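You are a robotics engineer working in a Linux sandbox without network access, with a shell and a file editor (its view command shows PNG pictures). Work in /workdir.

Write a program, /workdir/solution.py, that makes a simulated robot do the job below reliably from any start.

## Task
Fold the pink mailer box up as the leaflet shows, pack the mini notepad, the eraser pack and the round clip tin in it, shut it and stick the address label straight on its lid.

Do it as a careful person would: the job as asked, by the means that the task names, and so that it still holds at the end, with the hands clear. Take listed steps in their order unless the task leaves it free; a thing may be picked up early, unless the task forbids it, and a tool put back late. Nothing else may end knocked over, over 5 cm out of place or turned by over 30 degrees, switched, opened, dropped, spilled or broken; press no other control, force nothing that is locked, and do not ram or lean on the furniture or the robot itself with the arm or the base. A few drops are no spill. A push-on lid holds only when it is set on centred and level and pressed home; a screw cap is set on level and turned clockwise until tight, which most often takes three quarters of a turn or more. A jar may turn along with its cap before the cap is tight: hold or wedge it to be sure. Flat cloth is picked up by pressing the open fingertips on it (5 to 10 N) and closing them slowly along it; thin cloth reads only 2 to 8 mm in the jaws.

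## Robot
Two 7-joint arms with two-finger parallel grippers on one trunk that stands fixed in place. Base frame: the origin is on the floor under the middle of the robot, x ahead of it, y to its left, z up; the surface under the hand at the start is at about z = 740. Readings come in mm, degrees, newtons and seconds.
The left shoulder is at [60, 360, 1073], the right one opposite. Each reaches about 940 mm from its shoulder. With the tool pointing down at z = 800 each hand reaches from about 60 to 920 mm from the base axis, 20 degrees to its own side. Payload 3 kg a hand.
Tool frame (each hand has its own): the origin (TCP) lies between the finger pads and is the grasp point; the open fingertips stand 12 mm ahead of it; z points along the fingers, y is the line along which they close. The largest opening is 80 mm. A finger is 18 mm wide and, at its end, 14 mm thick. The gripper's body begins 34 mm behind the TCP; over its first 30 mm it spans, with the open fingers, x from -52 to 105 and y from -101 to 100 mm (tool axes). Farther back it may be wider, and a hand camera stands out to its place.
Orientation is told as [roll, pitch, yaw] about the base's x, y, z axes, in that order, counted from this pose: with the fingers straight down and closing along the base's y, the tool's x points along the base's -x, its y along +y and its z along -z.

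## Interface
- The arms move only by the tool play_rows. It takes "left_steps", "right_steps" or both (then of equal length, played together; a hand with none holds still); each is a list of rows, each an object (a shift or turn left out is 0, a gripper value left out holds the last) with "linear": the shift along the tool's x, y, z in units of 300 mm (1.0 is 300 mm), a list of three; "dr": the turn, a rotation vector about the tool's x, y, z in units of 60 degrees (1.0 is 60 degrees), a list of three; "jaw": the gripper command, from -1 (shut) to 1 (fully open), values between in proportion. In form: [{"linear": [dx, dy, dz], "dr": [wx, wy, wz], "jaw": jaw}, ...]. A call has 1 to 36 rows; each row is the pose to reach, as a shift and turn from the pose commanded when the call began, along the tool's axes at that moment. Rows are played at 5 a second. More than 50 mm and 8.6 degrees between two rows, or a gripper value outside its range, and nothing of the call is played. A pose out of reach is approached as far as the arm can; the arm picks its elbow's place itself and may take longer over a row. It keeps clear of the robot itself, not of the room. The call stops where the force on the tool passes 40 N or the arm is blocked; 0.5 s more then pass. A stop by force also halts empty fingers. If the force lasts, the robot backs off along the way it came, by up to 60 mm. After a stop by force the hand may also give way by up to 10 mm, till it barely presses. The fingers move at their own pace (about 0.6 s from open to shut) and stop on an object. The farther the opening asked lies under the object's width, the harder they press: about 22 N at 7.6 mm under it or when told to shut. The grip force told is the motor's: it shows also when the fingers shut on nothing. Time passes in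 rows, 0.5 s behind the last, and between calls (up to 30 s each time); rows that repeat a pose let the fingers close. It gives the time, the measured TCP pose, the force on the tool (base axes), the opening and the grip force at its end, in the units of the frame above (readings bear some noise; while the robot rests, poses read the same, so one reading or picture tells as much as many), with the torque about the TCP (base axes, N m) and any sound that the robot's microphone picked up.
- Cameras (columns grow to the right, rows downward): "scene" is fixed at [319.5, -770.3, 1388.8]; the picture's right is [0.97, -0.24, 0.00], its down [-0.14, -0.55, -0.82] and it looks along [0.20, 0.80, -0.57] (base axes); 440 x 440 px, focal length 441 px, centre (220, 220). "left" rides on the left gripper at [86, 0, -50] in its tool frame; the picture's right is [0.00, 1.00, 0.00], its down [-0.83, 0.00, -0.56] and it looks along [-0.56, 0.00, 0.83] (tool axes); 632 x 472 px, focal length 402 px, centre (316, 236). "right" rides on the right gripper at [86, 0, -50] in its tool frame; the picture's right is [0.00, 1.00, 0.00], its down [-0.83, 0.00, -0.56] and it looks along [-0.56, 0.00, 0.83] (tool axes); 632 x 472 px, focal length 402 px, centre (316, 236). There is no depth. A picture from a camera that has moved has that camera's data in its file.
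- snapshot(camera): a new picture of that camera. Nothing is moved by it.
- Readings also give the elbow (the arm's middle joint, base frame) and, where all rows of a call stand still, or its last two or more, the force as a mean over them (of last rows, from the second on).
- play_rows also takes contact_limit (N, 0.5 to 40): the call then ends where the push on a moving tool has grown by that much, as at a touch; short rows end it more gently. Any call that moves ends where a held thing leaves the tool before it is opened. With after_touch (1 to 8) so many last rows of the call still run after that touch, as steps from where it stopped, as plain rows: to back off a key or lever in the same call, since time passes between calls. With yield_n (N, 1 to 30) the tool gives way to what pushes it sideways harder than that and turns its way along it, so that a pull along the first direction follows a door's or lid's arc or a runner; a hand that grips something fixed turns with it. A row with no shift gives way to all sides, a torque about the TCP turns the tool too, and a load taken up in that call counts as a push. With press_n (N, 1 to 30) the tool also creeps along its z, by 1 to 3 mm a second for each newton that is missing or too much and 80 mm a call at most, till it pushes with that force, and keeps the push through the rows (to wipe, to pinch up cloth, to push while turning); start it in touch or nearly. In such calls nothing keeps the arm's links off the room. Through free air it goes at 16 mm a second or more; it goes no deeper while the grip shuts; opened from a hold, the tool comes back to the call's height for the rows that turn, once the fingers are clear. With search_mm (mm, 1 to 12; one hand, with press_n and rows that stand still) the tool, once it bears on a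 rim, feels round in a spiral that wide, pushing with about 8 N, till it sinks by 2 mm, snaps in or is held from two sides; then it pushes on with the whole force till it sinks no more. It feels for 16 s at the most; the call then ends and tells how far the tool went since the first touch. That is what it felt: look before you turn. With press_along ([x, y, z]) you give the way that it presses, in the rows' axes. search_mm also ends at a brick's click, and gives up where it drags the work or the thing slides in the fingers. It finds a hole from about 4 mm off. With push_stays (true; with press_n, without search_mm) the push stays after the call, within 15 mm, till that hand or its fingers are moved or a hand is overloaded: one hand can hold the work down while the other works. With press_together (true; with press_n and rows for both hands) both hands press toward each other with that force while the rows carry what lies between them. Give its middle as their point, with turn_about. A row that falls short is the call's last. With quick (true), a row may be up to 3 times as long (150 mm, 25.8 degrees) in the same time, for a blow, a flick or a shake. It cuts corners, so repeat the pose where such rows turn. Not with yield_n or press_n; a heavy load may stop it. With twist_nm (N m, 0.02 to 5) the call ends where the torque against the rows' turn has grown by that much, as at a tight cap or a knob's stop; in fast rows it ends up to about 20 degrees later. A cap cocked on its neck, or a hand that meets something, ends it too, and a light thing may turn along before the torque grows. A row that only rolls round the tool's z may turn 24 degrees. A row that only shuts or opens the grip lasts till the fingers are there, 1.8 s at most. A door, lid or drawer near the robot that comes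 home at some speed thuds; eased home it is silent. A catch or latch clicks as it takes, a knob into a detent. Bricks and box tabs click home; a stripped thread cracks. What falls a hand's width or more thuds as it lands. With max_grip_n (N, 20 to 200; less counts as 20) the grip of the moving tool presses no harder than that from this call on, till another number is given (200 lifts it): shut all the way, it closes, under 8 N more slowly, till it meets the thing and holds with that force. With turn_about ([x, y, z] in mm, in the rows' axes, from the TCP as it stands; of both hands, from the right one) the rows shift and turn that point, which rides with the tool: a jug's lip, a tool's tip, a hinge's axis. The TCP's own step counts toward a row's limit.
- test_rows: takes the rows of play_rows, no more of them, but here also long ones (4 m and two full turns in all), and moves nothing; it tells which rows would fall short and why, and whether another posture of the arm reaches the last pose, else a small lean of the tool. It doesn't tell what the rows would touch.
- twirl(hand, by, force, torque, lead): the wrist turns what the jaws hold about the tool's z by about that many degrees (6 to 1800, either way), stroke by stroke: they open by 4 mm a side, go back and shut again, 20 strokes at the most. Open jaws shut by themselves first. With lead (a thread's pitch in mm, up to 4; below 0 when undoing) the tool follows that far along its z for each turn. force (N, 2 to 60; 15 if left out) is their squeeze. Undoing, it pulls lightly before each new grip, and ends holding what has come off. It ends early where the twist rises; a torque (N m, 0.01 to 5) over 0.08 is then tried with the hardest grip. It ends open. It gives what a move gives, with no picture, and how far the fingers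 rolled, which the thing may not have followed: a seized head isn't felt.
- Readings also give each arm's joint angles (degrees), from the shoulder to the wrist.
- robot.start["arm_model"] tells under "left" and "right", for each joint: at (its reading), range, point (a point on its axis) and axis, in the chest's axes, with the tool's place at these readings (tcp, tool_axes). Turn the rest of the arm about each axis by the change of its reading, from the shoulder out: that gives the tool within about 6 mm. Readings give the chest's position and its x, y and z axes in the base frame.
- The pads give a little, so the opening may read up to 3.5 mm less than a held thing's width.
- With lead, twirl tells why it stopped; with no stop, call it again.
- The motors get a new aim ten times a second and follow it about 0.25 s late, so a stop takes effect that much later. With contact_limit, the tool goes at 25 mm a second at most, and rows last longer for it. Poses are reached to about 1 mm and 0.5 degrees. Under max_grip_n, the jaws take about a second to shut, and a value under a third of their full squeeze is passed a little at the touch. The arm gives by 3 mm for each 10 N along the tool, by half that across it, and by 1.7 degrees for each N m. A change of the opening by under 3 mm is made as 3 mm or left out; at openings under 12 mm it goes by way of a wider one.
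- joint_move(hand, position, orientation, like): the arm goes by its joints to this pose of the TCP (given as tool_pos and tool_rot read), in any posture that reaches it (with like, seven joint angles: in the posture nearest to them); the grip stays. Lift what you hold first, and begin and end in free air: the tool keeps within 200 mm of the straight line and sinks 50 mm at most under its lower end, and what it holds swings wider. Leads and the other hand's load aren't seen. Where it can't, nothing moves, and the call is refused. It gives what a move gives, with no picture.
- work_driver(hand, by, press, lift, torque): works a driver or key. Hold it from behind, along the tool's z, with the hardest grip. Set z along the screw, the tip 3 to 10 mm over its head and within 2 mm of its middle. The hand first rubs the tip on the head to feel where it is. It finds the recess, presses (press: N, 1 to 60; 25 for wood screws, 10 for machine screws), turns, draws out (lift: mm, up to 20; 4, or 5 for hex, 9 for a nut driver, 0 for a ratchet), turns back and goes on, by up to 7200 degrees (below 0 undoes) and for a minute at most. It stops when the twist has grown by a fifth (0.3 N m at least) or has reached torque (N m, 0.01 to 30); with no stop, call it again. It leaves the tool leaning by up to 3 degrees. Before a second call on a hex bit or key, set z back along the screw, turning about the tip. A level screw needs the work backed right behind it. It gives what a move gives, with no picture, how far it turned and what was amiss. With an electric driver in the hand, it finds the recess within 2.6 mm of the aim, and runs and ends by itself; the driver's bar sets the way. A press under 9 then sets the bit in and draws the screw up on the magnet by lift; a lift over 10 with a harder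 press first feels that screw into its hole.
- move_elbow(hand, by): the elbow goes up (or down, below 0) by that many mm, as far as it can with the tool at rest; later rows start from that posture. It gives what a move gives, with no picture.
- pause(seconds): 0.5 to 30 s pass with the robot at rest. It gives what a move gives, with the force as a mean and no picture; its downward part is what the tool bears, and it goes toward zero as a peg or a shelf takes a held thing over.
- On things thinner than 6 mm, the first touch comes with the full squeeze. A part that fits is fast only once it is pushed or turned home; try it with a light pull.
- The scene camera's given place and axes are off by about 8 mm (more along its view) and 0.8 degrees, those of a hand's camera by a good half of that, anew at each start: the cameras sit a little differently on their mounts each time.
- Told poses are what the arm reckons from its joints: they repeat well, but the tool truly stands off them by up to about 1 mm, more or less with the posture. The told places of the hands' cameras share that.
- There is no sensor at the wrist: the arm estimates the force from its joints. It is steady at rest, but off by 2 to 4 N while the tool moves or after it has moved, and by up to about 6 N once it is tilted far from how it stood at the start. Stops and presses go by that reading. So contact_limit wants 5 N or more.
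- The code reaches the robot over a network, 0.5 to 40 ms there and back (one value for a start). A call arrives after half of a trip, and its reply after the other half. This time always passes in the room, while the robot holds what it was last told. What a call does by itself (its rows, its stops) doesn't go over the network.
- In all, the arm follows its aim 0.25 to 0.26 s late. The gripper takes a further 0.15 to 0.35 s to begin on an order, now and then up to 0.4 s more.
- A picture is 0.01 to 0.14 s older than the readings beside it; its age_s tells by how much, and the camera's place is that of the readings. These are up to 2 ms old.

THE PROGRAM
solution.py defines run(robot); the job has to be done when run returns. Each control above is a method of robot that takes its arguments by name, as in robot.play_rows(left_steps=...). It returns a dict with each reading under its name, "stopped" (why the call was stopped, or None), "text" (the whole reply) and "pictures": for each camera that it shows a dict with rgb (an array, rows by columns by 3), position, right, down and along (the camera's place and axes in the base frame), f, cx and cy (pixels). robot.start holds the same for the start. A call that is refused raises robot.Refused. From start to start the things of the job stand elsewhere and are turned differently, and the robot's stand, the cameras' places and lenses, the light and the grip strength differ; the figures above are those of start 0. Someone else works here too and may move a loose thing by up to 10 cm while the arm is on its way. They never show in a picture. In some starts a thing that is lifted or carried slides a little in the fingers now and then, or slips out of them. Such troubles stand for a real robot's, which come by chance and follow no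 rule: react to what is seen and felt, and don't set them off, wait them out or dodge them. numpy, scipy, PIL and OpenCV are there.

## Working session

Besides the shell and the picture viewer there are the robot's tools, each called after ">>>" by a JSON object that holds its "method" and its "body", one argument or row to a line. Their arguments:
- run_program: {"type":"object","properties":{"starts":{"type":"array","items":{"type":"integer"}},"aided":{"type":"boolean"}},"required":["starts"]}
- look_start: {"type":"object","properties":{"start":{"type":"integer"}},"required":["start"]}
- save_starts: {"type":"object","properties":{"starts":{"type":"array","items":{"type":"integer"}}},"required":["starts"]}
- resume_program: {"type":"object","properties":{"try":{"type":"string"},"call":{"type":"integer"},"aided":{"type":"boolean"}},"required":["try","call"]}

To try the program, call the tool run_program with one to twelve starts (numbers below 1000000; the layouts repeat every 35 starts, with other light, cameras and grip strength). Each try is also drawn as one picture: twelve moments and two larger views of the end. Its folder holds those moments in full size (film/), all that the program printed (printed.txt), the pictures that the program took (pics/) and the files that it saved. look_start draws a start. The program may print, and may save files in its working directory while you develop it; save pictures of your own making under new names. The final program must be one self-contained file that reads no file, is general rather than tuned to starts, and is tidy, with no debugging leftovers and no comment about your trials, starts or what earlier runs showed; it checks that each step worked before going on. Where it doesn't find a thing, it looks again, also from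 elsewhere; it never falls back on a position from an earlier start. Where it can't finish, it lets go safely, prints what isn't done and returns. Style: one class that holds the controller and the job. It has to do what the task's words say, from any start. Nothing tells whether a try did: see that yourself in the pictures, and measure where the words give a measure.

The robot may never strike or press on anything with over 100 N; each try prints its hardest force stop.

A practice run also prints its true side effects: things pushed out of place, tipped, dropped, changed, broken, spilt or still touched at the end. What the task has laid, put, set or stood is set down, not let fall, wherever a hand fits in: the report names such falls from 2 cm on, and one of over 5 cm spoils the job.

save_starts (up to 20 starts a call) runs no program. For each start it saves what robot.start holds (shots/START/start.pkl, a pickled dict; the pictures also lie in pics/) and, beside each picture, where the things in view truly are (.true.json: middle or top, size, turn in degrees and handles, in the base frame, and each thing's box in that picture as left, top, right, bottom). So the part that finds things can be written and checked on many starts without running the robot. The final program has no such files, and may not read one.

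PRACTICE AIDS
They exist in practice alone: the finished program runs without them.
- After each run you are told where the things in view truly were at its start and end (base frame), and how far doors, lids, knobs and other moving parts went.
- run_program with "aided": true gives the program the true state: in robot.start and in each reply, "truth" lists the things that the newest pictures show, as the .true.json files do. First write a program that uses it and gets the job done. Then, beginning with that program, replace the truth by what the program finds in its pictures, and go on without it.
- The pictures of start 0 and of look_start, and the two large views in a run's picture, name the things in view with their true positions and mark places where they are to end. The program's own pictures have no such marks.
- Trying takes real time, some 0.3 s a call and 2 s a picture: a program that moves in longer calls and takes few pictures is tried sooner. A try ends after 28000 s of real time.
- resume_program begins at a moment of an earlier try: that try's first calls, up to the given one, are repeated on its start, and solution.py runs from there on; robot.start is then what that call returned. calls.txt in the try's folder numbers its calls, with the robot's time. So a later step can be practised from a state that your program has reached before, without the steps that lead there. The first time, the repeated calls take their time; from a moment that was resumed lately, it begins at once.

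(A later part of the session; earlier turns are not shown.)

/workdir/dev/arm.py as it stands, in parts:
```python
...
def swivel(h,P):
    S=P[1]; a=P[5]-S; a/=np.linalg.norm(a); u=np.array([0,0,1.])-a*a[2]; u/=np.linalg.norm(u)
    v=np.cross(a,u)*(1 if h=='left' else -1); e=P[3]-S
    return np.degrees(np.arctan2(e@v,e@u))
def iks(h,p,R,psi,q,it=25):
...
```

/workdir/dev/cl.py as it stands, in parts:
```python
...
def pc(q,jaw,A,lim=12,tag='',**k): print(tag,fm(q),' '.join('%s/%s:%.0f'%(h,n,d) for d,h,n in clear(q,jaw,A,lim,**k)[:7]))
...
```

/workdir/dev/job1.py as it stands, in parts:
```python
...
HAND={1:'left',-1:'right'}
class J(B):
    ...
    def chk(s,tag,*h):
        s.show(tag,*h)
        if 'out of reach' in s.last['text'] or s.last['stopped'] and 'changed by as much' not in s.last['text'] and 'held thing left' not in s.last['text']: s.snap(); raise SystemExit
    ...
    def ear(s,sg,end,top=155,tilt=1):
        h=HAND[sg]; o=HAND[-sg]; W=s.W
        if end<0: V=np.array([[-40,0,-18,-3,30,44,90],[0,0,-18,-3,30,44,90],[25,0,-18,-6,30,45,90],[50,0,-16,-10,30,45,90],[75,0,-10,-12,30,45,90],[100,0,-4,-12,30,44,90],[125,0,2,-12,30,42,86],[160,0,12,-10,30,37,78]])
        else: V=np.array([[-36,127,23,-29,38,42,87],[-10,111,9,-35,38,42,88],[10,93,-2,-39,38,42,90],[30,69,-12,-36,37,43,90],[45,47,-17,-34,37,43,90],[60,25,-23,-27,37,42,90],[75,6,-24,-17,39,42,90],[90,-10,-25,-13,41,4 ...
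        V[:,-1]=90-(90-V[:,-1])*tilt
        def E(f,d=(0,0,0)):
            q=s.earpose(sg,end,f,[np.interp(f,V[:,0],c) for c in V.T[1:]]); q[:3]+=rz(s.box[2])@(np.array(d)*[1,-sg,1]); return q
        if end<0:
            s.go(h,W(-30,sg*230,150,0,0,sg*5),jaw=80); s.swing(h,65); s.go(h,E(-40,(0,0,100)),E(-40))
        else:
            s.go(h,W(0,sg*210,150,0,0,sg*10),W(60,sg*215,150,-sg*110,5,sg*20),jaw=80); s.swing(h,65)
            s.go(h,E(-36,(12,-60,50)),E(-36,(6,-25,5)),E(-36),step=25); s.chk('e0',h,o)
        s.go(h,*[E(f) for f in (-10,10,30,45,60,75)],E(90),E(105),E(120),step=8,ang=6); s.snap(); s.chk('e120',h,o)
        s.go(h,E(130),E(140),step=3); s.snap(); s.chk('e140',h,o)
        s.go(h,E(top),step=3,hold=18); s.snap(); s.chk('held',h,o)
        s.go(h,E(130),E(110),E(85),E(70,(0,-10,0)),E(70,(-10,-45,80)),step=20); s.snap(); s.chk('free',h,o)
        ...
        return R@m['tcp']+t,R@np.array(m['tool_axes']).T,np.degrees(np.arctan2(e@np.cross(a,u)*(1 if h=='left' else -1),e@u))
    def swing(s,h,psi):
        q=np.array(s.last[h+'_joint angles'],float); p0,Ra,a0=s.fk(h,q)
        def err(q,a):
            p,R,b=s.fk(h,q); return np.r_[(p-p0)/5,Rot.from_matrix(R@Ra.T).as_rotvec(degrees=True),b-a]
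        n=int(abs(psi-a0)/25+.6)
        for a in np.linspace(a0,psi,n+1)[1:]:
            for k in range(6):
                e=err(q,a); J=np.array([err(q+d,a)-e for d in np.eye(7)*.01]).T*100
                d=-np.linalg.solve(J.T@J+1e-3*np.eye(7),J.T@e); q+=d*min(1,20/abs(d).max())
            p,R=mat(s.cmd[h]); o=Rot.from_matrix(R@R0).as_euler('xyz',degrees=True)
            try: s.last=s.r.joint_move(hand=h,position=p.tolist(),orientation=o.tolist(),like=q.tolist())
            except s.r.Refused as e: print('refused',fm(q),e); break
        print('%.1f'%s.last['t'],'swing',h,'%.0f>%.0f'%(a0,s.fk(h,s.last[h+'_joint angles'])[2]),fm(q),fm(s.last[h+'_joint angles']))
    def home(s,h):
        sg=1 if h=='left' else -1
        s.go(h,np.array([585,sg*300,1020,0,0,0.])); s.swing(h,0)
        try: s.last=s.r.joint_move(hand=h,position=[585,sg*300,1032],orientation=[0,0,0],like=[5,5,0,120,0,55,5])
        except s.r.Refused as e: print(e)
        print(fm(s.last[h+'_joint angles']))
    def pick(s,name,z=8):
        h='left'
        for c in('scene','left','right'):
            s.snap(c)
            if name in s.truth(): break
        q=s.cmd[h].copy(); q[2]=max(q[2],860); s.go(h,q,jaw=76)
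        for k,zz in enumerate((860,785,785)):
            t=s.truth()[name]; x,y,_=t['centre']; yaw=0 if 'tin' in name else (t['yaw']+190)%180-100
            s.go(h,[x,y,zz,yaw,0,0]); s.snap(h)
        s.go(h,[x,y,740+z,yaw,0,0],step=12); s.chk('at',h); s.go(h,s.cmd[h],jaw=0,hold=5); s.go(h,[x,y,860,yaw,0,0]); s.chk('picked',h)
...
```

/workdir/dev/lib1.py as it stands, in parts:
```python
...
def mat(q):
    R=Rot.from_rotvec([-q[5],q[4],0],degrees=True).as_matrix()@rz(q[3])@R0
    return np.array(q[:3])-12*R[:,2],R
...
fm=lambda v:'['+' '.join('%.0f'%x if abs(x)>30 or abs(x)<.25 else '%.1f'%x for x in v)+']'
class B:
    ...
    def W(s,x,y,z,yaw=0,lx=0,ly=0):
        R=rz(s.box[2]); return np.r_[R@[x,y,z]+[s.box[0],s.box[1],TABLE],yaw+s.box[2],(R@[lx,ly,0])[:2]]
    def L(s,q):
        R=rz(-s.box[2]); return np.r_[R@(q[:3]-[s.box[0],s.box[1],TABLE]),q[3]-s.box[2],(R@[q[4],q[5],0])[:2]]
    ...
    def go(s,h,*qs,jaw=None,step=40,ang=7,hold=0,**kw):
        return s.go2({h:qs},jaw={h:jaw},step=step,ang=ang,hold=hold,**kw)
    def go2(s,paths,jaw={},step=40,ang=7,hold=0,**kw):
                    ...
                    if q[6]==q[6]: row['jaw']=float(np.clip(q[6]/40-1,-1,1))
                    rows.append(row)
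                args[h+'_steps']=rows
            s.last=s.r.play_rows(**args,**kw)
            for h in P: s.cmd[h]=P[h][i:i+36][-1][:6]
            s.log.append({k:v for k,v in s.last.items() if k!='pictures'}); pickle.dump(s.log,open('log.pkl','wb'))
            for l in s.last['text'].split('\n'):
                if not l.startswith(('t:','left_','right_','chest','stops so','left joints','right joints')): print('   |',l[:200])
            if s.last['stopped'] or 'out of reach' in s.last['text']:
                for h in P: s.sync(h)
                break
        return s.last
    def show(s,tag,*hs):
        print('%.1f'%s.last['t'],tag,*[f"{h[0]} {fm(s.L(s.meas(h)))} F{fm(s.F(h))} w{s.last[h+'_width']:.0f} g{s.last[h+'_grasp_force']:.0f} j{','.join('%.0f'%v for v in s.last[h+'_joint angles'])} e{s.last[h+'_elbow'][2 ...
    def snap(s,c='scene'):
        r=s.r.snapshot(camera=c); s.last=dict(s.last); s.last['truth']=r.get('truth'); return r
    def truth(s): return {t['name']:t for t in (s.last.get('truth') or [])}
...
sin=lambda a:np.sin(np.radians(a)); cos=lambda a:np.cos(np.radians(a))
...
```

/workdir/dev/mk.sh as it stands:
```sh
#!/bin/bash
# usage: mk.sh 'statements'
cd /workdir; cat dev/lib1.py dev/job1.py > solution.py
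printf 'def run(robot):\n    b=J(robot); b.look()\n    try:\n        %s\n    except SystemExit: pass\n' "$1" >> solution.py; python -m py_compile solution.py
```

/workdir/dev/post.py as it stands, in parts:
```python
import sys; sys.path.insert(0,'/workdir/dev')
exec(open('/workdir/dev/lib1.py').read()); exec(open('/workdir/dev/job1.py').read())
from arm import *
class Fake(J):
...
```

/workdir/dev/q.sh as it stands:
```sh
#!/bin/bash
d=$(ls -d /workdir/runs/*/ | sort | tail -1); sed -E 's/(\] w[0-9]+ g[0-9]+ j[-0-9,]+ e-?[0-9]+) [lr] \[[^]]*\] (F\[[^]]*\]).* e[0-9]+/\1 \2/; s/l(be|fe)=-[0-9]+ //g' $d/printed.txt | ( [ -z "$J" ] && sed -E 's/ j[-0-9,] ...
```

>>> {"method": "resume_program", "body": {
  "try": "064_start0",
  "call": 253,
  "aided": true
}}

```text
start 0: the program ran to its end; ended at 510 s after 69 calls; force stops 0; side effects: none; picture: runs/067_start0/film.png
truly, at the start (base frame, mm): pink mailer box middle [461.0, -8.0, 741.0], turned -100.0 degrees; mini notepad middle [459.0, 330.0, 748.0], turned -101.0 degrees; pink mailer box inside top [464.0, -9.0, 743.0], turned -100.0 degrees; eraser pack middle [623.0, 186.0, 748.0], turned -102.0 degrees; round clip tin middle [407.0, 236.0, 748.0], turned 23.0 degrees; address label middle [624.0, -355.0, 815.0], turned -104.0 degrees; pink mailer box right lid wing middle [619.0, -146.0, 741.0], turned to 0.0 degrees (shut 90.0, open 0.0); pink mailer box right back ear middle [528.0, -137.0, 741.0], turned to 0.0 degrees (shut 90.0, open 0.0); pink mailer box lid middle [638.0, -40.0, 741.0], turned to -0.0 degrees (shut 90.0, open 0.0); pink mailer box right outer wall middle [438.0, -134.0, 741.0], turned to -0.0 degrees (shut 90.0, open 0.0); pink mailer box back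 wall middle [550.0, -24.0, 741.0], turned to -0.0 degrees (shut 90.0, open 0.0); pink mailer box right wall top middle [431.0, -171.0, 741.0], turned to 0.0 degrees (shut 90.0, open 0.0); label feeder middle [666.0, -365.0, 777.0], turned -104.0 degrees; pink mailer box right inner wall middle [424.0, -208.0, 741.0], turned to 0.0 degrees (shut 90.0, open 0.0); pink mailer box tuck flap middle [722.0, -56.0, 741.0], turned to -0.0 degrees (shut 90.0, open 0.0); pink mailer box right front ear middle [352.0, -105.0, 741.0], turned to -0.0 degrees (shut 90.0, open 0.0)
truly, at the end (base frame, mm): pink mailer box middle [444.0, -10.0, 741.0], turned -101.0 degrees; mini notepad middle [607.0, 331.0, 748.0], turned -97.0 degrees; pink mailer box inside top [448.0, -10.0, 743.0], turned -101.0 degrees; eraser pack middle [623.0, 186.0, 748.0], turned -102.0 degrees; round clip tin middle [700.0, 299.0, 748.0], turned 25.0 degrees; address label middle [624.0, -355.0, 815.0], turned -104.0 degrees; pink mailer box left lid wing middle [519.0, 85.0, 865.0], turned to -1.2 degrees (shut 90.0, open 0.0); pink mailer box left wall top middle [461.0, 79.0, 811.0], turned to 79.6 degrees (shut 90.0, open 0.0); pink mailer box left inner wall middle [460.0, 75.0, 778.0], turned to 99.7 degrees (shut 90.0, open 0.0); pink mailer box left outer wall middle [462.0, 82.0, 776.0], turned to 89.7 degrees (shut 90.0, open 0.0); pink mailer box lid middle [498.0, -20.0, 865.0], turned to 3.6 degrees (shut 90.0, open 0.0); pink mailer box left front ear middle [430.0, 85.0, 775.0], turned to 89.5 degrees (shut 90.0, open 0.0); pink mailer box tuck flap middle [493.0, -19.0, 951.0], turned to 0.4 degrees (shut 90.0, open 0.0); pink mailer box right lid wing middle [477.0, -126.0, 865.0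], turned to 0.1 degrees (shut 90.0, open 0.0); pink mailer box right wall top middle [426.0, -98.0, 811.0], turned to 88.1 degrees (shut 90.0, open 0.0); pink mailer box front wall middle [388.0, 1.0, 776.0], turned to 89.2 degrees (shut 90.0, open 0.0)
truly, parts that move: pink mailer box right lid wing turns from 90 (shut) to 0 (open) degrees: 0 at the start, 0 to 0.1 on the way, 0.1 at the end; pink mailer box right back ear turns from 90 (shut) to 0 (open) degrees: 0 at the start, 0 to 90 on the way, 90 at the end; pink mailer box lid turns from 90 (shut) to 0 (open) degrees: -0 at the start, -0 to 3.6 on the way, 3.6 at the end; pink mailer box right outer wall turns from 90 (shut) to 0 (open) degrees: -0 at the start, -0 to 90.4 on the way, 89.6 at the end; pink mailer box back wall turns from 90 (shut) to 0 (open) degrees: -0 at the start, -0 to 89.1 on the way, 89.1 at the end; pink mailer box right wall top turns from 90 (shut) to 0 (open) degrees: 0 at the start, 0 to 89.2 on the way, 88.1 at the end; pink mailer box right inner wall turns from 90 (shut) to 0 (open) degrees: 0 at the start, 0 to 91.3 on the way, 91.3 at the end; pink mailer box tuck flap turns from 90 (shut) to 0 (open) degrees: -0 at the start, -0 to 0.4 on the way, 0.4 at the end
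-10.5 -117 24.8 0 -0.3 -1.6] F[-0.8 0 25.1] w79 g0 j150,-36,-128,144,-69,28,92 e560 fw=89 lfe=88 liw=83 low=77 lwt=14 rbe=90 rfe=90 riw=91 row=90 rwt=89 box[444 -11.0 741],-11,0
477.5 190 l [-10.5 75 63 0 0 14.4] F[-2.3 0.9 -0] w49 g0 j-71,-55,108,135,89,62,-34 e492 r [-10.5 -117 24.9 0 -0.3 -1.6] F[-0.8 0 24.9] w79 g0 j150,-36,-128,144,-69,28,92 e560 bw=89 fw=89 lfe=89 liw=94 low=85 lwt=13 rbe=90 rfe=90 riw=91 row=90 rwt=89 box[444 -11.0 741],-11,0
482.2 225 l [-10.5 73 31 0 0 0] F[-0 0.8 0.4] w44 g0 j-68,-64,111,131,82,59,-23 e443 r [-21.3 -216 118 0 -4.1 -0] F[-2.1 1.4 -0] w79 g0 j91,-27,-79,162,-59,34,76 e621 bw=89 fw=89 lfe=89 liw=130 low=88 lwt=12 ld=4 rfe=90 riw=91 row=90 rwt=88 box[444 -13.0 741],-11,0
485.8 j18 l [-9.8 86 32 0 0.3 0] F[-0 1.4 -2.1] w21 g6 j-69,-64,111,132,83,58,-25 e445 r [-21.2 -216 118 0 -4.1 -0] F[-2.0 1.5 -0] w79 g0 j91,-27,-79,162,-59,34,76 e621 bw=89 fw=89 lfe=90 liw=133 low=90 lwt=28 ld=4 rfe=90 riw=91 row=90 rwt=88 box[446 -8.0 741],-11,0
488.6 shut l [-9.7 90 31 0 0.3 0.3] F[0 1.5 -1.4] w10 g22 j-69,-64,111,132,83,58,-26 e445 bw=89 fw=89 lfe=90 liw=126 low=90 lwt=51 ld=4 rfe=90 riw=91 row=90 rwt=88 box[445 -9.0 741],-11,0
493.0 j12 l [-9.4 90 29.4 -0 -0.3 0] F[-1.8 2.6 17.9] w13 g5 j-69,-64,111,132,83,58,-26 e443 bw=89 fw=89 lfe=90 liw=123 low=90 lwt=50 ld=4 rfe=90 riw=91 row=90 rwt=88 box[446 -8.0 742],-11,0
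494.4 j12 l [-9.3 91 27.7 0 -0.4 -0] F[-5.1 4.5 25.4] w14 g7 j-69,-64,111,132,83,57,-26 e442 bw=89 fw=89 lfe=90 liw=104 low=90 lwt=71 ld=4 rfe=90 riw=91 row=90 rwt=88 box[446 -8.0 743],-11,1
496.2 j12 l [-8.9 90 27.3 0 -0.6 -0] F[-6.4 4.2 32] w15 g6 j-69,-64,111,132,83,57,-26 e442 bw=89 fw=89 lfe=90 liw=103 low=90 lwt=72 ld=4 rfe=90 riw=91 row=90 rwt=88 box[446 -8.0 742],-11,1
502.3 j7 l [-9.6 90 27.6 -0 -0.4 0] F[-3.4 1.4 14.3] w9 g6 j-69,-64,111,132,83,57,-26 e444 bw=89 fw=89 lfe=90 liw=111 low=90 lwt=69 ld=4 rfe=90 riw=91 row=90 rwt=88 box[445 -11.0 742],-11,0
   | heard: click, click
503.6 j7 l [-9.6 90 26.5 0 -0.5 -0] F[-3.3 3.5 22.6] w9 g6 j-70,-64,112,132,84,57,-26 e443 bw=89 fw=89 lfe=90 liw=100 low=90 ld=4 rfe=90 riw=91 row=90 rwt=88 box[445 -11.0 742],-11,1
507.1 open l [-10.5 90 32 -0.3 0 0] F[-0.7 2.0 -1.1] w24 g0 j-69,-64,111,132,82,58,-26 e447 bw=89 fw=89 lfe=90 liw=100 low=90 lwt=80 ld=4 rfe=90 riw=91 row=90 rwt=88 box[444 -10.0 741],-11,0
509.8 up l [-10.4 85 130 -0.3 0 0] F[0.4 0 -2.7] w41 g0 j-61,-59,96,135,71,65,-21 e487 bw=89 fw=89 lfe=90 liw=100 low=90 lwt=80 ld=4 rwt=88 box[444 -10.0 741],-11,0
```

```bash
cd /workdir; tail -2 runs/067_start0/calls.txt; python - <<'E'
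s=open('dev/job1.py').read()
i=s.index("    def pick(s")
s=s[:i]+'''    def pick(s,name,z=9,turn=0,off=0,lean=0):
        h='left'
        for c in('left','scene','right'):
            s.snap(c)
            if name in s.truth(): break
        q=s.cmd[h].copy(); q[2]=max(q[2],860); s.go(h,q,jaw=79)
        for k,zz in enumerate((860,785,785)):
            t=s.truth()[name]; x,y,_=t['centre']; yaw=0 if 'tin' in name else (t['yaw']+turn+190)%180-100
            P=lambda zz:[x-off*cos(yaw),y-off*sin(yaw),zz,yaw,-lean*cos(yaw),-lean*sin(yaw)]
            s.go(h,P(zz)); s.snap(h)
        s.go(h,P(740+z),step=12); s.go(h,s.cmd[h],jaw=0,hold=5); s.go(h,P(860)); s.chk('picked',h)
    def park(s,name,x,y):
        h='left'; s.pick(name); yaw=s.cmd[h][3]
        s.go(h,[x,y,860,yaw,0,0],[x,y,760,yaw,0,0]); s.go(h,[x,y,749.5,yaw,0,0],step=6,hold=1); s.go(h,s.cmd[h],jaw=72,hold=3); s.go(h,[x,y,860,yaw,0,0]); s.chk('parked',h)
    def pack(s,name,x,y,turn=0,off=0,lean=0):
        h='left'; W=s.W; s.go(h,W(-20,300,120),W(150,300,160)); s.pick(name,9,turn,off,lean); w=s.last['left_width']
        P=lambda x,y,z: W(x,y,z,0,-lean,0); x-=off; xa=min(x,-12); z=27.5+lean*.4
        s.go(h,P(100,300,120),P(-20,280,100),P(xa,y,95)); s.go(h,P(min(x,0),y,50),P(x,y,z+6),step=15); s.go(h,P(x,y,z),step=3,hold=1); s.show('low',h)
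        s.go(h,s.cmd[h],jaw=min(79,w+12),hold=3); s.go(h,P(xa,y,60),P(xa,y,110),step=25); s.snap(h); t=s.truth()[name]
        print(name,fm(s.L(np.r_[t['centre'],t['yaw']+90,0,0])[:4]),t['tilt'])
    def S(s,sg,x,y,z,jaw=80,lean=75):
        """hand from the side; x is the inner face of its front finger"""
        return np.r_[s.W(x+jaw/2,sg*y,z,-sg*90,0,sg*lean) if 0 else s.W(x+jaw/2,sg*y,z,sg*90,0,sg*lean),jaw]
    def wing(s,sg,gap=8):
        h=HAND[sg]; o=HAND[-sg]; S=lambda *a:s.S(sg,*a); X=54
        def look(t): s.snap(h); s.chk(t,h,o)
        s.go(h,S(X+26,175,125)); s.go(h,S(X+24,128,120),step=15); look('behind')
        s.go(h,S(X,126,120),S(X-18,118,118),S(X-28,104,116),S(X-32,85,112),step=6); look('90')
        s.go(h,S(X-30,68,108),S(X-26,54,106),step=6); look('130')
        s.go(h,S(X-22,52,106,60),S(X-16,52,106,35),S(X-10,52,106,20),step=4,hold=2); look('150')
        s.go(h,S(X-gap+2,52,106,gap),step=2,hold=18); look('pinch')
    def unwing(s,sg):
        h=HAND[sg]; o=HAND[-sg]; S=lambda *a:s.S(sg,*a); X=54
        s.go(h,S(X-15,52,106,30),S(X-28,56,106,56),S(X-34,85,108,68),S(X-40,125,110),step=10); s.snap(h); s.chk('free',h,o)
    def ridgepress(s,sg):
        h=HAND[sg]; S=lambda *a:s.S(sg,*a)
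        s.go(h,S(-36,115,100,60),S(-36,86,88,60),step=15); s.hold(h,S(-36,86,82,60),15); s.snap(h); s.chk('ridge',h)
'''
open('dev/job1.py','w').write(s)
E
cat > dev/t1.py <<'E'
from post import *
import cl
s=Fake([0,0,0])
A=dict(fw=89,bw=89,ld=4,**{g+k:90 for g in'lr' for k in('be','fe','ow','wt','iw')})
for sg in(-1,):
  for a,w in(((80,175,125),0),((78,128,120),0),((54,126,120),20),((22,85,112),88),((28,54,106),132),((48,52,106,8),170),((-36,86,82,60),95)):
    q=s.S(sg,*a); q[2]-=740; cl.pc(q[:6],q[6],dict(A,rlw=w),10,tag=str(w))
print(mat(s.S(-1,0,0,0))[1])
for box in([444,-10,-11],[560,0,0],[500,-80,0]):
 s=Fake(box)
 for psi in(-60,-30,0,30,60):
  o=''
  for h,sg in(('left',1),('right',-1)):
    q=np.array([0,20,0,120,0,50,0.]); q0=s.W(0,sg*250,150); q1=s.S(sg,80,175,125)[:6]; Q=[]
    for k in np.linspace(0,1,4): q,_=iks(h,*mat(q0),psi*k,q,8)
    for k in np.linspace(0,1,12): q,_=iks(h,*mat(q0+(q1-q0)*k),psi,q,8); Q.append(q)
    q,_=iks(h,*mat(s.S(sg,-36,86,82)[:6]),psi,q); Q.append(q); Q=np.array(Q)
    o+=' %s %s minj6 %.0f'%(h,fm(q),Q[:,5].min())
  print(box,psi,o)
E
cd dev; python t1.py
```

```text
321 509.9 s snapshot
322 509.9 s snapshot
0 [120 -175 125 -90 0 -75] 
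0 [118 -128 120 -90 0 -75] mid-1/rlw:3 tip-1/rlw:7
20 [94 -126 120 -90 0 -75] tip-1/rlw:-1 mid-1/rlw:1
88 [62 -85 112 -90 0 -75] tip-1/rlw:-2
132 [68 -54 106 -90 0 -75] tip-1/rlw:-3 mid-1/rlw:7 cam/tf:7 body/ld:9 body/rlw:9
170 [52 -52 106 -90 0 -75] tip+1/ld:-2 mid+1/ld:-1 mid+1/rlw:-1 top+1/rlw:-1 top+1/ld:-1 tip-1/rlw:0 tip+1/rlw:1
95 [-6.0 -86 82 -90 0 -75] tip-1/rwt:1 tip+1/rwt:1 tip-1/riw:2 tip+1/riw:2 tip+1/rlw:2 tip-1/row:2 tip+1/row:2
[[-0.   1.   0. ]
 [ 0.3  0.   1. ]
 [ 1.   0.  -0.3]]
[444, -10, -11] -60  left [-54 67 63 137 35 28.6 42] minj6 29 right [120 -64 -113 146 93 19.2 -5.5] minj6 11
[444, -10, -11] -30  left [-33 43 45 133 69 50 22.6] minj6 32 right [139 -38 -129 147 103 46 -0.4] minj6 13
[444, -10, -11] 0  left [12.9 31 0 132 87 75 17.8] minj6 33 right [14.1 22.9 0 149 113 72 7.6] minj6 25
[444, -10, -11] 30  left [58 43 -45 133 103 100 19.7] minj6 44 right [-109 -37 129 152 126 96 19.1] minj6 42
[444, -10, -11] 60  left [79 67 -65 135 123 124 28.7] minj6 67 right [-87 -63 117 155 148 116 37] minj6 66
[560, 0, 0] -60  left [-51 69 63 126 42 26.6 42] minj6 27 right [-51 69 63 126 42 26.6 42] minj6 27
[560, 0, 0] -30  left [-29.6 46 42 122 74 48 25.8] minj6 32 right [-29.6 46 42 122 74 48 25.8] minj6 32
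[560, 0, 0] 0  left [10.1 36 0 121 93 72 23.4] minj6 35 right [10.1 36 0 121 93 72 23.4] minj6 35
[560, 0, 0] 30  left [50 46 -42 122 111 96 27.6] minj6 47 right [50 46 -42 122 111 96 27.6] minj6 47
[560, 0, 0] 60  left [71 69 -63 125 133 117 39] minj6 68 right [71 69 -63 125 133 117 39] minj6 68
[500, -80, 0] -60  left [-41 68 65 129 68 19.6 22.6] minj6 20 right [112 -67 -117 139 34 29.1 43] minj6 29
[500, -80, 0] -30  left [-21.2 44 44 127 90 44 16.1] minj6 21 right [134 -42 -134 135 68 50 22.3] minj6 32
[500, -80, 0] 0  left [21.6 33 0 128 105 69 19.4] minj6 30 right [0.6 30 0 133 86 75 17.0] minj6 32
[500, -80, 0] 30  left [65 44 -44 130 121 92 27.8] minj6 45 right [-133 -42 134 134 102 101 18.6] minj6 44
[500, -80, 0] 60  left [87 68 -63 133 143 112 43] minj6 67 right [-113 -66 115 136 122 125 27.1] minj6 67
```

```bash
cd /workdir; python - <<'E'
s=open('dev/job1.py').read()
s=s.replace("s.go(h,S(-36,115,100,60),S(-36,86,88,60),step=15); s.hold(h,S(-36,86,82,60),15)","s.go(h,S(-36,115,100,60),S(-36,88,88,60),step=15); s.hold(h,S(-36,88,82,60),15)")
s=s.replace("s.W(x+jaw/2,sg*y,z,-sg*90,0,sg*lean) if 0 else ","")
s+='''    def T(s,x,z,jaw=80,y=10): return np.r_[s.W(x+jaw/2,y,z,-90),jaw]
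    def tuck(s):
        h='left'; o='right'; T=s.T
        def look(t): s.snap(); s.chk(t,h,o)
        s.go(h,s.S(1,-36,100,110,60),s.S(1,-30,200,140,60),s.W(60,220,270,0,0,10),T(74,270,y=100),T(74,260)); s.go(h,T(72,226),step=15); look('behind')
        s.go(h,T(50,224),T(30,214),T(18,200),T(14,182),step=5); look('90')
        s.go(h,T(12,170),T(6,158),step=4); s.go(h,T(6,158,50),hold=5); look('cage')
    def cage(s,la,phi=112,g=50):
        t=la+phi; d=(g-1.5/abs(cos(t))-1.5/cos(la))/(-sin(t)/cos(t)+sin(la)/cos(la))
        return s.T(57.6-109.5*sin(la)+d*sin(t)/cos(t)-1.5/abs(cos(t)),70.5+109.5*cos(la)-d,g)
    def shut(s):
        h='left'; o='right'; T=s.T
        def look(t): s.snap(); s.chk(t,h,o)
        for L in((10,20,30),(40,50),(56,),(62,68)):
            s.go(h,*[s.cage(la) for la in L],step=5); look('la%d'%L[-1])
        s.go(h,T(-82,93,76),hold=2); s.go(h,T(-88,80,76),step=3); look('80')
        s.go(h,T(-88,73,76),step=2,hold=10); look('73')
        s.go(h,T(-88,120,76),step=10,hold=10); look('free')
'''
open('dev/job1.py','w').write(s)
E
dev/mk.sh "b.pack('mini notepad',0,34); b.pack('eraser pack',27,-33,90,14,8); b.pack('round clip tin',-22,-33); b.go('left',b.W(-20,260,140)); b.swing('left',15); b.ridgehold(-1); b.go('left',b.S(1,80,220,140)); b.wing(1); b.unwing(1); b.ridgepress(1); b.go('right',b.W(-15,-118,90),b.W(-15,-260,140)); b.swing('right',15); b.go('right',b.S(-1,80,220,140)); b.wing(-1); b.tuck(); b.unwing(-1); b.ridgepress(-1); b.shut()"
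```

```text
(no output)
```

>>> {"method": "resume_program", "body": {
  "try": "067_start0",
  "call": 322,
  "aided": true
}}

```text
start 0: the program ran to its end; ended at 589 s after 61 calls; force stops 7, the hardest at 53 N; side effects: order box left roll is still touched; picture: runs/068_start0/film.png
truly, at the start (base frame, mm): pink mailer box middle [461.0, -8.0, 741.0], turned -100.0 degrees; mini notepad middle [459.0, 330.0, 748.0], turned -101.0 degrees; pink mailer box inside top [464.0, -9.0, 743.0], turned -100.0 degrees; eraser pack middle [623.0, 186.0, 748.0], turned -102.0 degrees; round clip tin middle [407.0, 236.0, 748.0], turned 23.0 degrees; address label middle [624.0, -355.0, 815.0], turned -104.0 degrees; pink mailer box right lid wing middle [619.0, -146.0, 741.0], turned to 0.0 degrees (shut 90.0, open 0.0); pink mailer box right back ear middle [528.0, -137.0, 741.0], turned to 0.0 degrees (shut 90.0, open 0.0); pink mailer box lid middle [638.0, -40.0, 741.0], turned to -0.0 degrees (shut 90.0, open 0.0); pink mailer box right outer wall middle [438.0, -134.0, 741.0], turned to -0.0 degrees (shut 90.0, open 0.0); pink mailer box back wall middle [550.0, -24.0, 741.0], turned to -0.0 degrees (shut 90.0, open 0.0); pink mailer box right wall top middle [431.0, -171.0, 741.0], turned to 0.0 degrees (shut 90.0, open 0.0); label feeder middle [666.0, -365.0, 777.0], turned -104.0 degrees; pink mailer box right inner wall middle [424.0, -208.0, 741.0], turned to 0.0 degrees (shut 90.0, open 0.0); pink mailer box tuck flap middle [722.0, -56.0, 741.0], turned to -0.0 degrees (shut 90.0, open 0.0); pink mailer box right front ear middle [352.0, -105.0, 741.0], turned to -0.0 degrees (shut 90.0, open 0.0)
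truly, at the end (base frame, mm): pink mailer box middle [443.0, -184.0, 741.0], turned -90.0 degrees; mini notepad middle [439.0, -147.0, 751.0], turned -91.0 degrees; pink mailer box inside top [447.0, -184.0, 743.0], turned -90.0 degrees; eraser pack middle [465.0, -218.0, 751.0], turned -180.0 degrees; round clip tin middle [416.0, -38.0, 748.0], turned 14.0 degrees; address label middle [624.0, -355.0, 815.0], turned -104.0 degrees; pink mailer box left front ear middle [412.0, -94.0, 775.0], turned to 89.5 degrees (shut 90.0, open 0.0); pink mailer box left inner wall middle [443.0, -97.0, 776.0], turned to 85.9 degrees (shut 90.0, open 0.0); pink mailer box left outer wall middle [443.0, -90.0, 776.0], turned to 89.6 degrees (shut 90.0, open 0.0); pink mailer box left wall top middle [443.0, -94.0, 810.0], turned to 93.5 degrees (shut 90.0, open 0.0); pink mailer box front wall middle [386.0, -184.0, 776.0], turned to 89.3 degrees (shut 90.0, open 0.0); pink mailer box back wall middle [499.0, -184.0, 776.0], turned to 90.5 degrees (shut 90.0, open 0.0); pink mailer box left lid wing middle [487.0, -76.0, 864.0], turned to -0.5 degrees (shut 90.0, open 0.0); pink mailer box lid middle [486.0, -184.0, 864.0], turned to 12.6 degrees (shut 90.0, open 0.0); pink mailer box right outer wall middle [443.0, -277.0, 776.0], turned to 89.6 degrees (shut 90.0, open 0.0); pink mailer box right wall top middle [443.0, -274.0, 811.0], turned to 87.2 degrees (shut 90.0, open 0.0)
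truly, parts that move: pink mailer box right lid wing turns from 90 (shut) to 0 (open) degrees: 0 at the start, 0 to 0.1 on the way, 0.1 at the end; pink mailer box right back ear turns from 90 (shut) to 0 (open) degrees: 0 at the start, 0 to 0 on the way, 0 at the end; pink mailer box lid turns from 90 (shut) to 0 (open) degrees: -0 at the start, -0 to 15.9 on the way, 12.6 at the end; pink mailer box right outer wall turns from 90 (shut) to 0 (open) degrees: -0 at the start, -0 to 90.4 on the way, 89.6 at the end; pink mailer box back wall turns from 90 (shut) to 0 (open) degrees: -0 at the start, -0 to 91.1 on the way, 90.5 at the end; pink mailer box right wall top turns from 90 (shut) to 0 (open) degrees: 0 at the start, 0 to 89.2 on the way, 87.2 at the end; pink mailer box right inner wall turns from 90 (shut) to 0 (open) degrees: 0 at the start, 0 to 92.2 on the way, 92.2 at the end; pink mailer box tuck flap turns from 90 (shut) to 0 (open) degrees: -0 at the start, -0.3 to 3.7 on the way, 0.5 at the end
90 rwt=88 box[444 -10.0 741],-11,0
527.3 low l [0.6 34 27.7 0 0 -0] F[-0.6 -0 -3.0] w49 g22 j-72,-60,116,126,76,53,-17 e462 bw=89 fw=89 liw=100 lwt=80 rfe=90 riw=91 row=90 rwt=88 box[444 -10.0 741],-11,0
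mini notepad [0.4 35 11.0 0] 0
   | the left forearm leant on something, up to 14 N
544.0 picked l [138 212 120 89 0 -8.0] F[0.6 0.3 -2.1] w61 g22 j-93,-69,102,112,67,68,60 e429 bw=91 fw=89 liw=100 lwt=79 rfe=90 riw=92 row=90 rwt=88 box[457 -9.0 741],-11,0
   | stopped in row 4 (left hand): the force on the tool passed its limit at 40 N (the readings are from after the stop); the commanded pose is now the measured one
556.0 low l [13.9 -33 32 -0 -8.4 0] F[-0 0.4 -1.3] w61 g22 j-82,-46,134,123,59,29,-2 e514 bw=91 fw=89 liw=100 lwt=79 rfe=90 riw=92 row=90 rwt=88 box[454 -16.0 741],-10,0
   | stopped in row 2 (left hand): the force on the tool passed its limit at 40 N (the readings are from after the stop) (hand on the other arm); the commanded pose is now the measured one
eraser pack [28.1 -34 11.0 270] 0
570.4 picked l [193 353 119 10.9 0 -0] F[-0.5 0.4 -3.5] w47 g22 j-127,-48,125,103,48,56,-23 e509 bw=91 fw=89 liw=100 lwt=79 rfe=90 riw=92 row=90 rwt=88 box[462 71 741],-14,0
   | stopped in row 13 (right hand): the force on the tool passed its limit at 53 N (the readings are from after the stop); the commanded pose is now the measured one
   | stopped in row 13 (left hand): the force on the tool passed its limit at 50 N (the readings are from after the stop); the commanded pose is now the measured one
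579.0 low l [-22.5 -33 27.4 0 0 0.4] F[1.1 1.2 -1.7] w47 g22 j-80,-44,132,125,58,38,-1 e523 bw=91 fw=90 liw=94 lwt=85 rfe=90 riw=92 row=90 rwt=87 box[446 -184 741],-1,0
round clip tin [-22.1 -33 8.0 115] 0
584.3 swing left 19>19 [-71 -19.1 90 149 35 36 -21.0] [-71 -19.1 90 149 35 36 -21.0]
   | stopped in row 6 (right hand): the force on the tool passed its limit at 40 N (the readings are from after the stop); the commanded pose is now the measured one
   | stopped in row 6 (right hand): the force on the tool passed its limit at 49 N (the readings are from after the stop); the commanded pose is now the measured one
   | stopped in row 4 (right hand): the force on the tool passed its limit at 40 N (the readings are from after the stop); the commanded pose is now the measured one
588.8 ridge r [-11.2 -118 25.2 -0.3 0.3 -0.7] F[-1.2 -1.2 3.7] w79 g0 j151,-34,-129,144,-66,28,91 e565 bw=90 fw=89 lfe=90 liw=86 low=90 lwt=94 ld=13 rfe=90 riw=92 box[443 -184 741],0,0
```

```bash
cd /workdir; python - <<'E'
s=open('dev/job1.py').read()
s=s.replace("    def swing(s,h,psi):","    def swivel(s,h,psi):")
i=s.index("    def home(s"); j=s.index("    def pick(s")
s=s[:i]+'''    def rest(s,h,psi=None,yaw=0):
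        sg=1 if h=='left' else -1; q=s.L(s.cmd[h]); q[2]=max(q[2],130); s.go(h,s.W(*q)); q[1]=sg*max(sg*q[1],290); q[2]=max(q[2],170)
        s.go(h,s.W(*q),[560,sg*380,960,0,0,0])
        if psi is not None and s.last[h+'_joint angles'][1]<0:
            s.go(h,[520,sg*360,1030,0,0,0]); s.swivel(h,0)
        s.go(h,[630,sg*390,930,0,0,0])
        if psi is not None: s.swivel(h,psi)
'''+s[j:]
s=s.replace("s.swing(h,65); ","").replace("; s.swing(h,65)","")
s=s.replace("s.go(h,W(-20,300,120),W(150,300,160)); s.pick","s.go(h,W(-20,300,120),W(150,300,140)); s.pick")
open('dev/job1.py','w').write(s)
s=open('dev/lib1.py').read()
s=s.replace("            if s.last['stopped'] or 'out of reach'","            if 'passed its limit' in s.last['text'] or 'leant' in s.last['text']: s.show('STOP',*P); s.snap(); raise SystemExit\n            if s.last['stopped'] or 'out of reach'")
open('dev/lib1.py','w').write(s)
E
dev/mk.sh "b.rest('right',0); b.rest('left',0); b.pack('mini notepad',0,34); b.pack('eraser pack',27,-33,90,14,8); b.pack('round clip tin',-22,-33); b.rest('left',10); b.go('right',b.W(-30,-290,150)); b.ridgehold(-1); b.go('left',b.W(80,290,170),b.S(1,80,220,140)); b.wing(1); b.unwing(1); b.ridgepress(1); b.go('right',b.W(-15,-118,90)); b.rest('right',10); b.go('right',b.W(80,-290,190),b.S(-1,80,220,150)); b.wing(-1); b.tuck(); b.unwing(-1); b.ridgepress(-1); b.shut()"
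```

```text
(no output)
```

>>> {"method": "resume_program", "body": {
  "try": "067_start0",
  "call": 322,
  "aided": true
}}

```text
start 0: the program ran to its end; ended at 659 s after 106 calls; force stops 1, the hardest at 48 N; side effects: order box right dust is still touched; order box left side is still touched; picture: runs/069_start0/film.png
truly, at the start (base frame, mm): pink mailer box middle [461.0, -8.0, 741.0], turned -100.0 degrees; mini notepad middle [459.0, 330.0, 748.0], turned -101.0 degrees; pink mailer box inside top [464.0, -9.0, 743.0], turned -100.0 degrees; eraser pack middle [623.0, 186.0, 748.0], turned -102.0 degrees; round clip tin middle [407.0, 236.0, 748.0], turned 23.0 degrees; address label middle [624.0, -355.0, 815.0], turned -104.0 degrees; pink mailer box right lid wing middle [619.0, -146.0, 741.0], turned to 0.0 degrees (shut 90.0, open 0.0); pink mailer box right back ear middle [528.0, -137.0, 741.0], turned to 0.0 degrees (shut 90.0, open 0.0); pink mailer box lid middle [638.0, -40.0, 741.0], turned to -0.0 degrees (shut 90.0, open 0.0); pink mailer box right outer wall middle [438.0, -134.0, 741.0], turned to -0.0 degrees (shut 90.0, open 0.0); pink mailer box back wall middle [550.0, -24.0, 741.0], turned to -0.0 degrees (shut 90.0, open 0.0); pink mailer box right wall top middle [431.0, -171.0, 741.0], turned to 0.0 degrees (shut 90.0, open 0.0); label feeder middle [666.0, -365.0, 777.0], turned -104.0 degrees; pink mailer box right inner wall middle [424.0, -208.0, 741.0], turned to 0.0 degrees (shut 90.0, open 0.0); pink mailer box tuck flap middle [722.0, -56.0, 741.0], turned to -0.0 degrees (shut 90.0, open 0.0); pink mailer box right front ear middle [352.0, -105.0, 741.0], turned to -0.0 degrees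 (shut 90.0, open 0.0)
truly, at the end (base frame, mm): pink mailer box middle [435.0, -2.0, 742.0], turned -104.0 degrees; mini notepad middle [443.0, 30.0, 751.0], turned -104.0 degrees; pink mailer box inside top [439.0, -3.0, 743.0], turned -104.0 degrees; eraser pack middle [453.0, -31.0, 751.0], turned 166.0 degrees; round clip tin middle [405.0, -19.0, 751.0], turned 11.0 degrees; address label middle [624.0, -355.0, 815.0], turned -104.0 degrees; pink mailer box left outer wall middle [458.0, 88.0, 776.0], turned to 90.4 degrees (shut 90.0, open 0.0); pink mailer box left inner wall middle [456.0, 81.0, 778.0], turned to 102.5 degrees (shut 90.0, open 0.0); pink mailer box left wall top middle [457.0, 84.0, 811.0], turned to 76.7 degrees (shut 90.0, open 0.0); pink mailer box right lid wing middle [432.0, -92.0, 859.0], turned to 77.8 degrees (shut 90.0, open 0.0); pink mailer box left lid wing middle [473.0, 70.0, 859.0], turned to 96.3 degrees (shut 90.0, open 0.0); pink mailer box right back ear middle [442.0, -97.0, 774.0], turned to 89.5 degrees (shut 90.0, open 0.0); pink mailer box right wall top middle [413.0, -90.0, 811.0], turned to 91.1 degrees (shut 90.0, open 0.0); pink mailer box lid middle [478.0, -13.0, 864.0], turned to 10.4 degrees (shut 90.0, open 0.0); pink mailer box right outer wall middle [412.0, -93.0, 776.0], turned to 89.6 degrees (shut 90.0, open 0.0); pink mailer box right inner wall middle [414.0, -86.0, 777.0], turned to 88.3 degrees (shut 90.0, open 0.0)
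truly, parts that move: pink mailer box right lid wing turns from 90 (shut) to 0 (open) degrees: 0 at the start, 0 to 78.1 on the way, 77.8 at the end; pink mailer box right back ear turns from 90 (shut) to 0 (open) degrees: 0 at the start, 0 to 90 on the way, 89.5 at the end; pink mailer box lid turns from 90 (shut) to 0 (open) degrees: -0 at the start, -0 to 17 on the way, 10.4 at the end; pink mailer box right outer wall turns from 90 (shut) to 0 (open) degrees: -0 at the start, -0 to 90.4 on the way, 89.6 at the end; pink mailer box back wall turns from 90 (shut) to 0 (open) degrees: -0 at the start, -0 to 91 on the way, 90.6 at the end; pink mailer box right wall top turns from 90 (shut) to 0 (open) degrees: 0 at the start, 0 to 91.1 on the way, 91.1 at the end; pink mailer box right inner wall turns from 90 (shut) to 0 (open) degrees: 0 at the start, 0 to 91.4 on the way, 88.3 at the end; pink mailer box tuck flap turns from 90 (shut) to 0 (open) degrees: -0 at the start, -0 to 0.4 on the way, 0.4 at the end
18,10,58 e603 bw=89 fw=89 lbe=90 liw=100 low=90 ld=4 row=90 rwt=89 box[445 -20.0 741],-11,0
623.5 90 l [61 85 112 90 0.3 75] F[-1.2 2.1 -1.3] w80 g0 j2,32,12,124,81,71,26 e558 r [-11.0 -116 25.3 0.3 -0.6 -1.2] F[-4.3 -0 24.0] w79 g0 j19,20,11,150,-18,10,58 e603 bw=91 fw=89 lbe=90 liw=100 llw=78 low=90 lwt=80 ld=6 row=90 rwt=89 box[445 -20.0 741],-11,0
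625.2 130 l [68 54 106 90 0 75] F[-2.5 2.0 -3.9] w80 g0 j4,34,13,122,84,68,27 e550 r [-11.0 -116 25.3 0 -0.5 -1.2] F[-4.4 -0 23.9] w79 g0 j19,20,11,150,-18,10,58 e603 bw=91 fw=89 lbe=90 liw=100 llw=131 ld=5 row=90 rwt=89 box[445 -20.0 741],-11,0
627.2 150 l [54 52 106 90 0.3 75] F[-0.5 0.4 -2.3] w18 g2 j4,33,14,124,84,68,25 e555 r [-10.9 -115 25.3 0 -0.5 -1.2] F[-4.3 -0 24.1] w79 g0 j19,20,11,150,-18,10,58 e603 bw=88 lbe=90 liw=100 llw=148 ld=2 rbe=90 riw=91 row=90 rwt=89 box[445 -20.0 741],-11,0
631.8 pinch l [52 53 106 90 -0 75] F[0.4 1.1 -1.9] w9 g3 j4,32,14,125,85,68,25 e557 r [-10.7 -115 25.3 0.3 -0.5 -1.2] F[-2.8 -0.3 24.4] w79 g0 j19,20,11,150,-18,10,58 e603 bw=91 fw=89 lbe=90 liw=100 llw=168 ld=4 riw=91 row=90 rwt=89 box[445 -19.0 741],-11,0
634.3 free l [54 125 111 90 0 75] F[-0 -0.4 -2.4] w79 g0 j-1,31,10,125,78,73,25 e561 r [-10.7 -115 25.3 0 -0.5 -1.2] F[-3.0 -0.5 24.2] w79 g0 j19,20,11,150,-18,10,58 e603 bw=91 fw=90 lbe=90 liw=100 llw=96 low=90 lwt=79 ld=3 row=90 rwt=89 box[445 -19.0 741],-11,0
639.2 ridge l [-5.9 88 52 90 -0 75] F[-1.4 0.9 -1.7] w60 g0 j1,36,12,131,84,69,14 e542 lbe=90 liw=102 llw=96 low=90 lwt=78 rfe=90 riw=91 row=90 rwt=89 box[445 -19.0 741],-11,0
644.7 swing right 0>0 [-1.6 14.4 -1.1 121 -1.1 46 -1.7] [-1.6 14.4 -1.1 121 -1.1 46 -1.7]
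653.3 behind r [119 -129 110 -90 -0 -74] F[1.5 1.3 -2.9] w79 g0 j5,25,-1,136,98,70,20 e586 l [-6.0 88 37 90 0 75] F[-1.3 0.5 -1.7] w60 g0 j1,38,12,130,84,68,13 e531 bw=91 fw=90 lbe=90 liw=102 llw=96 low=90 lwt=77 rbe=90 rwt=88 box[445 -21.0 741],-11,0
657.0 90 r [65 -94 104 -90 1.3 -74] F[8.6 -16.5 4.9] w78 g0 j8,22,2,142,105,68,16 e594 l [-7.2 94 37 89 1.2 75] F[-6.0 14.4 0] w60 g3 j0,38,11,130,82,69,14 e531 lbe=90 liw=102 llw=96 low=90 lwt=77 ld=17 rbe=90 riw=91 rlw=78 rwt=88 box[432 -14.0 742],-17,1
   | stopped in row 6 (right hand): the force on the tool passed its limit at 48 N (the readings are from after the stop); the commanded pose is now the measured one
658.7 STOP r [74 -81 102 -89 3.8 -74] F[3.3 -2.8 -0.5] w79 g0 j8,25,3,139,103,68,18 e586 lbe=90 liw=102 llw=96 low=90 lwt=77 ld=10 rbe=90 rlw=78 row=90 rwt=91 box[435 -2.0 742],-14,0
```

```bash
cd /workdir; dev/q.sh 1 17 190 | sed -E 's/[lr](fe|iw|ow|wt|be)=[0-9]+ //g'; awk '$2>600 && $2<622' runs/069_start0/calls.txt | tr '\n' ' '
```

```text
518.3 swing right -46>-0 [-0 -12.9 0 138 -0 55 0.3] [0.3 -13.0 -0.3 138 0 55 0]
520.4 swing right 0>0 [-1.2 13.1 -1.8 122 0.6 45 -3.5] [-1.2 13.1 -1.8 122 0.6 45 -3.5]
528.9 swing left 57>-0 [0 -12.9 -0 137 -0 56 0] [0 -13.0 -0 138 0.3 55 -0.4]
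530.2 swing left 0>0 [-1.5 13.3 -1.6 122 0.3 45 -3.3] [-1.5 13.3 -1.6 122 0.3 45 -3.3]
541.4 picked l [95 366 120 3.9 0 0] F[-0 0 -2.1] w49 g22 bw=89 fw=89 ld=4 box[444 -10.0 741],-11,0
547.4 low l [-0 35 27.3 -0 -0 -0] F[0 0.3 -2.6] w49 g22 bw=89 fw=89 ld=4 box[444 -10.0 741],-11,0
mini notepad [0 36 11.0 0] 0
563.8 picked l [138 213 120 89 -0.3 -7.8] F[0 0 -2.7] w61 g22 bw=89 fw=89 ld=4 box[444 -11.0 741],-13,0
572.8 low l [13.2 -33 31 0 -8.0 0] F[-0.8 -0.6 -1.5] w61 g22 bw=89 fw=89 ld=4 box[446 -14.0 741],-11,0
eraser pack [26.9 -33 11.0 270] 0
587.6 picked l [192 352 119 11.0 0.3 0] F[-0.7 1.2 -3.9] w47 g22 bw=89 ld=4 box[445 -20.0 741],-11,0
593.8 low l [-21.8 -33 27.6 0 0 0] F[0 1.3 -1.3] w47 g22 bw=89 fw=89 ld=4 box[445 -20.0 741],-11,0
round clip tin [-22.1 -33 11.0 115] 0
601.9 swing left -2>-2 [6.2 -13.2 -6.0 138 -1.6 55 1.3] [6.2 -13.2 -6.0 138 -1.6 55 1.3]
603.2 swing left 2>2 [4.3 13.4 -7.5 122 2.6 46 -4.9] [4.3 13.4 -7.5 122 2.6 46 -4.9]
611.1 ridge r [-11.6 -116 25.2 0 -0.6 -1.2] F[-6.2 -0.8 24.7] w79 g0 bw=89 fw=89 ld=4 box[445 -20.0 741],-11,0
619.7 behind l [117 128 120 90 0 75] F[-0.6 2.3 -2.8] w80 g0 F[-5.0 0 24.0] bw=89 fw=89 ld=4 box[445 -20.0 741],-11,0
391 600.8 s play_rows 392 601.9 s play_rows 393 603.2 s play_rows 394 605.4 s play_rows 395 607.5 s play_rows 396 609.2 s play_rows 397 611.1 s play_rows 398 611.1 s snapshot 399 617.3 s play_rows 400 618.4 s play_rows 401 619.7 s play_rows 402 619.7 s snapshot 
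```

```bash
cd /workdir; dev/mk.sh "b.go('left',b.W(80,290,170),b.S(1,80,220,140)); b.wing(1); b.unwing(1); b.ridgepress(1); b.go('right',b.W(-15,-108,90)); b.go('right',b.W(-15,-290,150),b.W(80,-290,190),b.S(-1,80,220,150)); b.wing(-1); b.tuck(); b.unwing(-1); b.ridgepress(-1); b.shut()"
```

```text
(no output)
```

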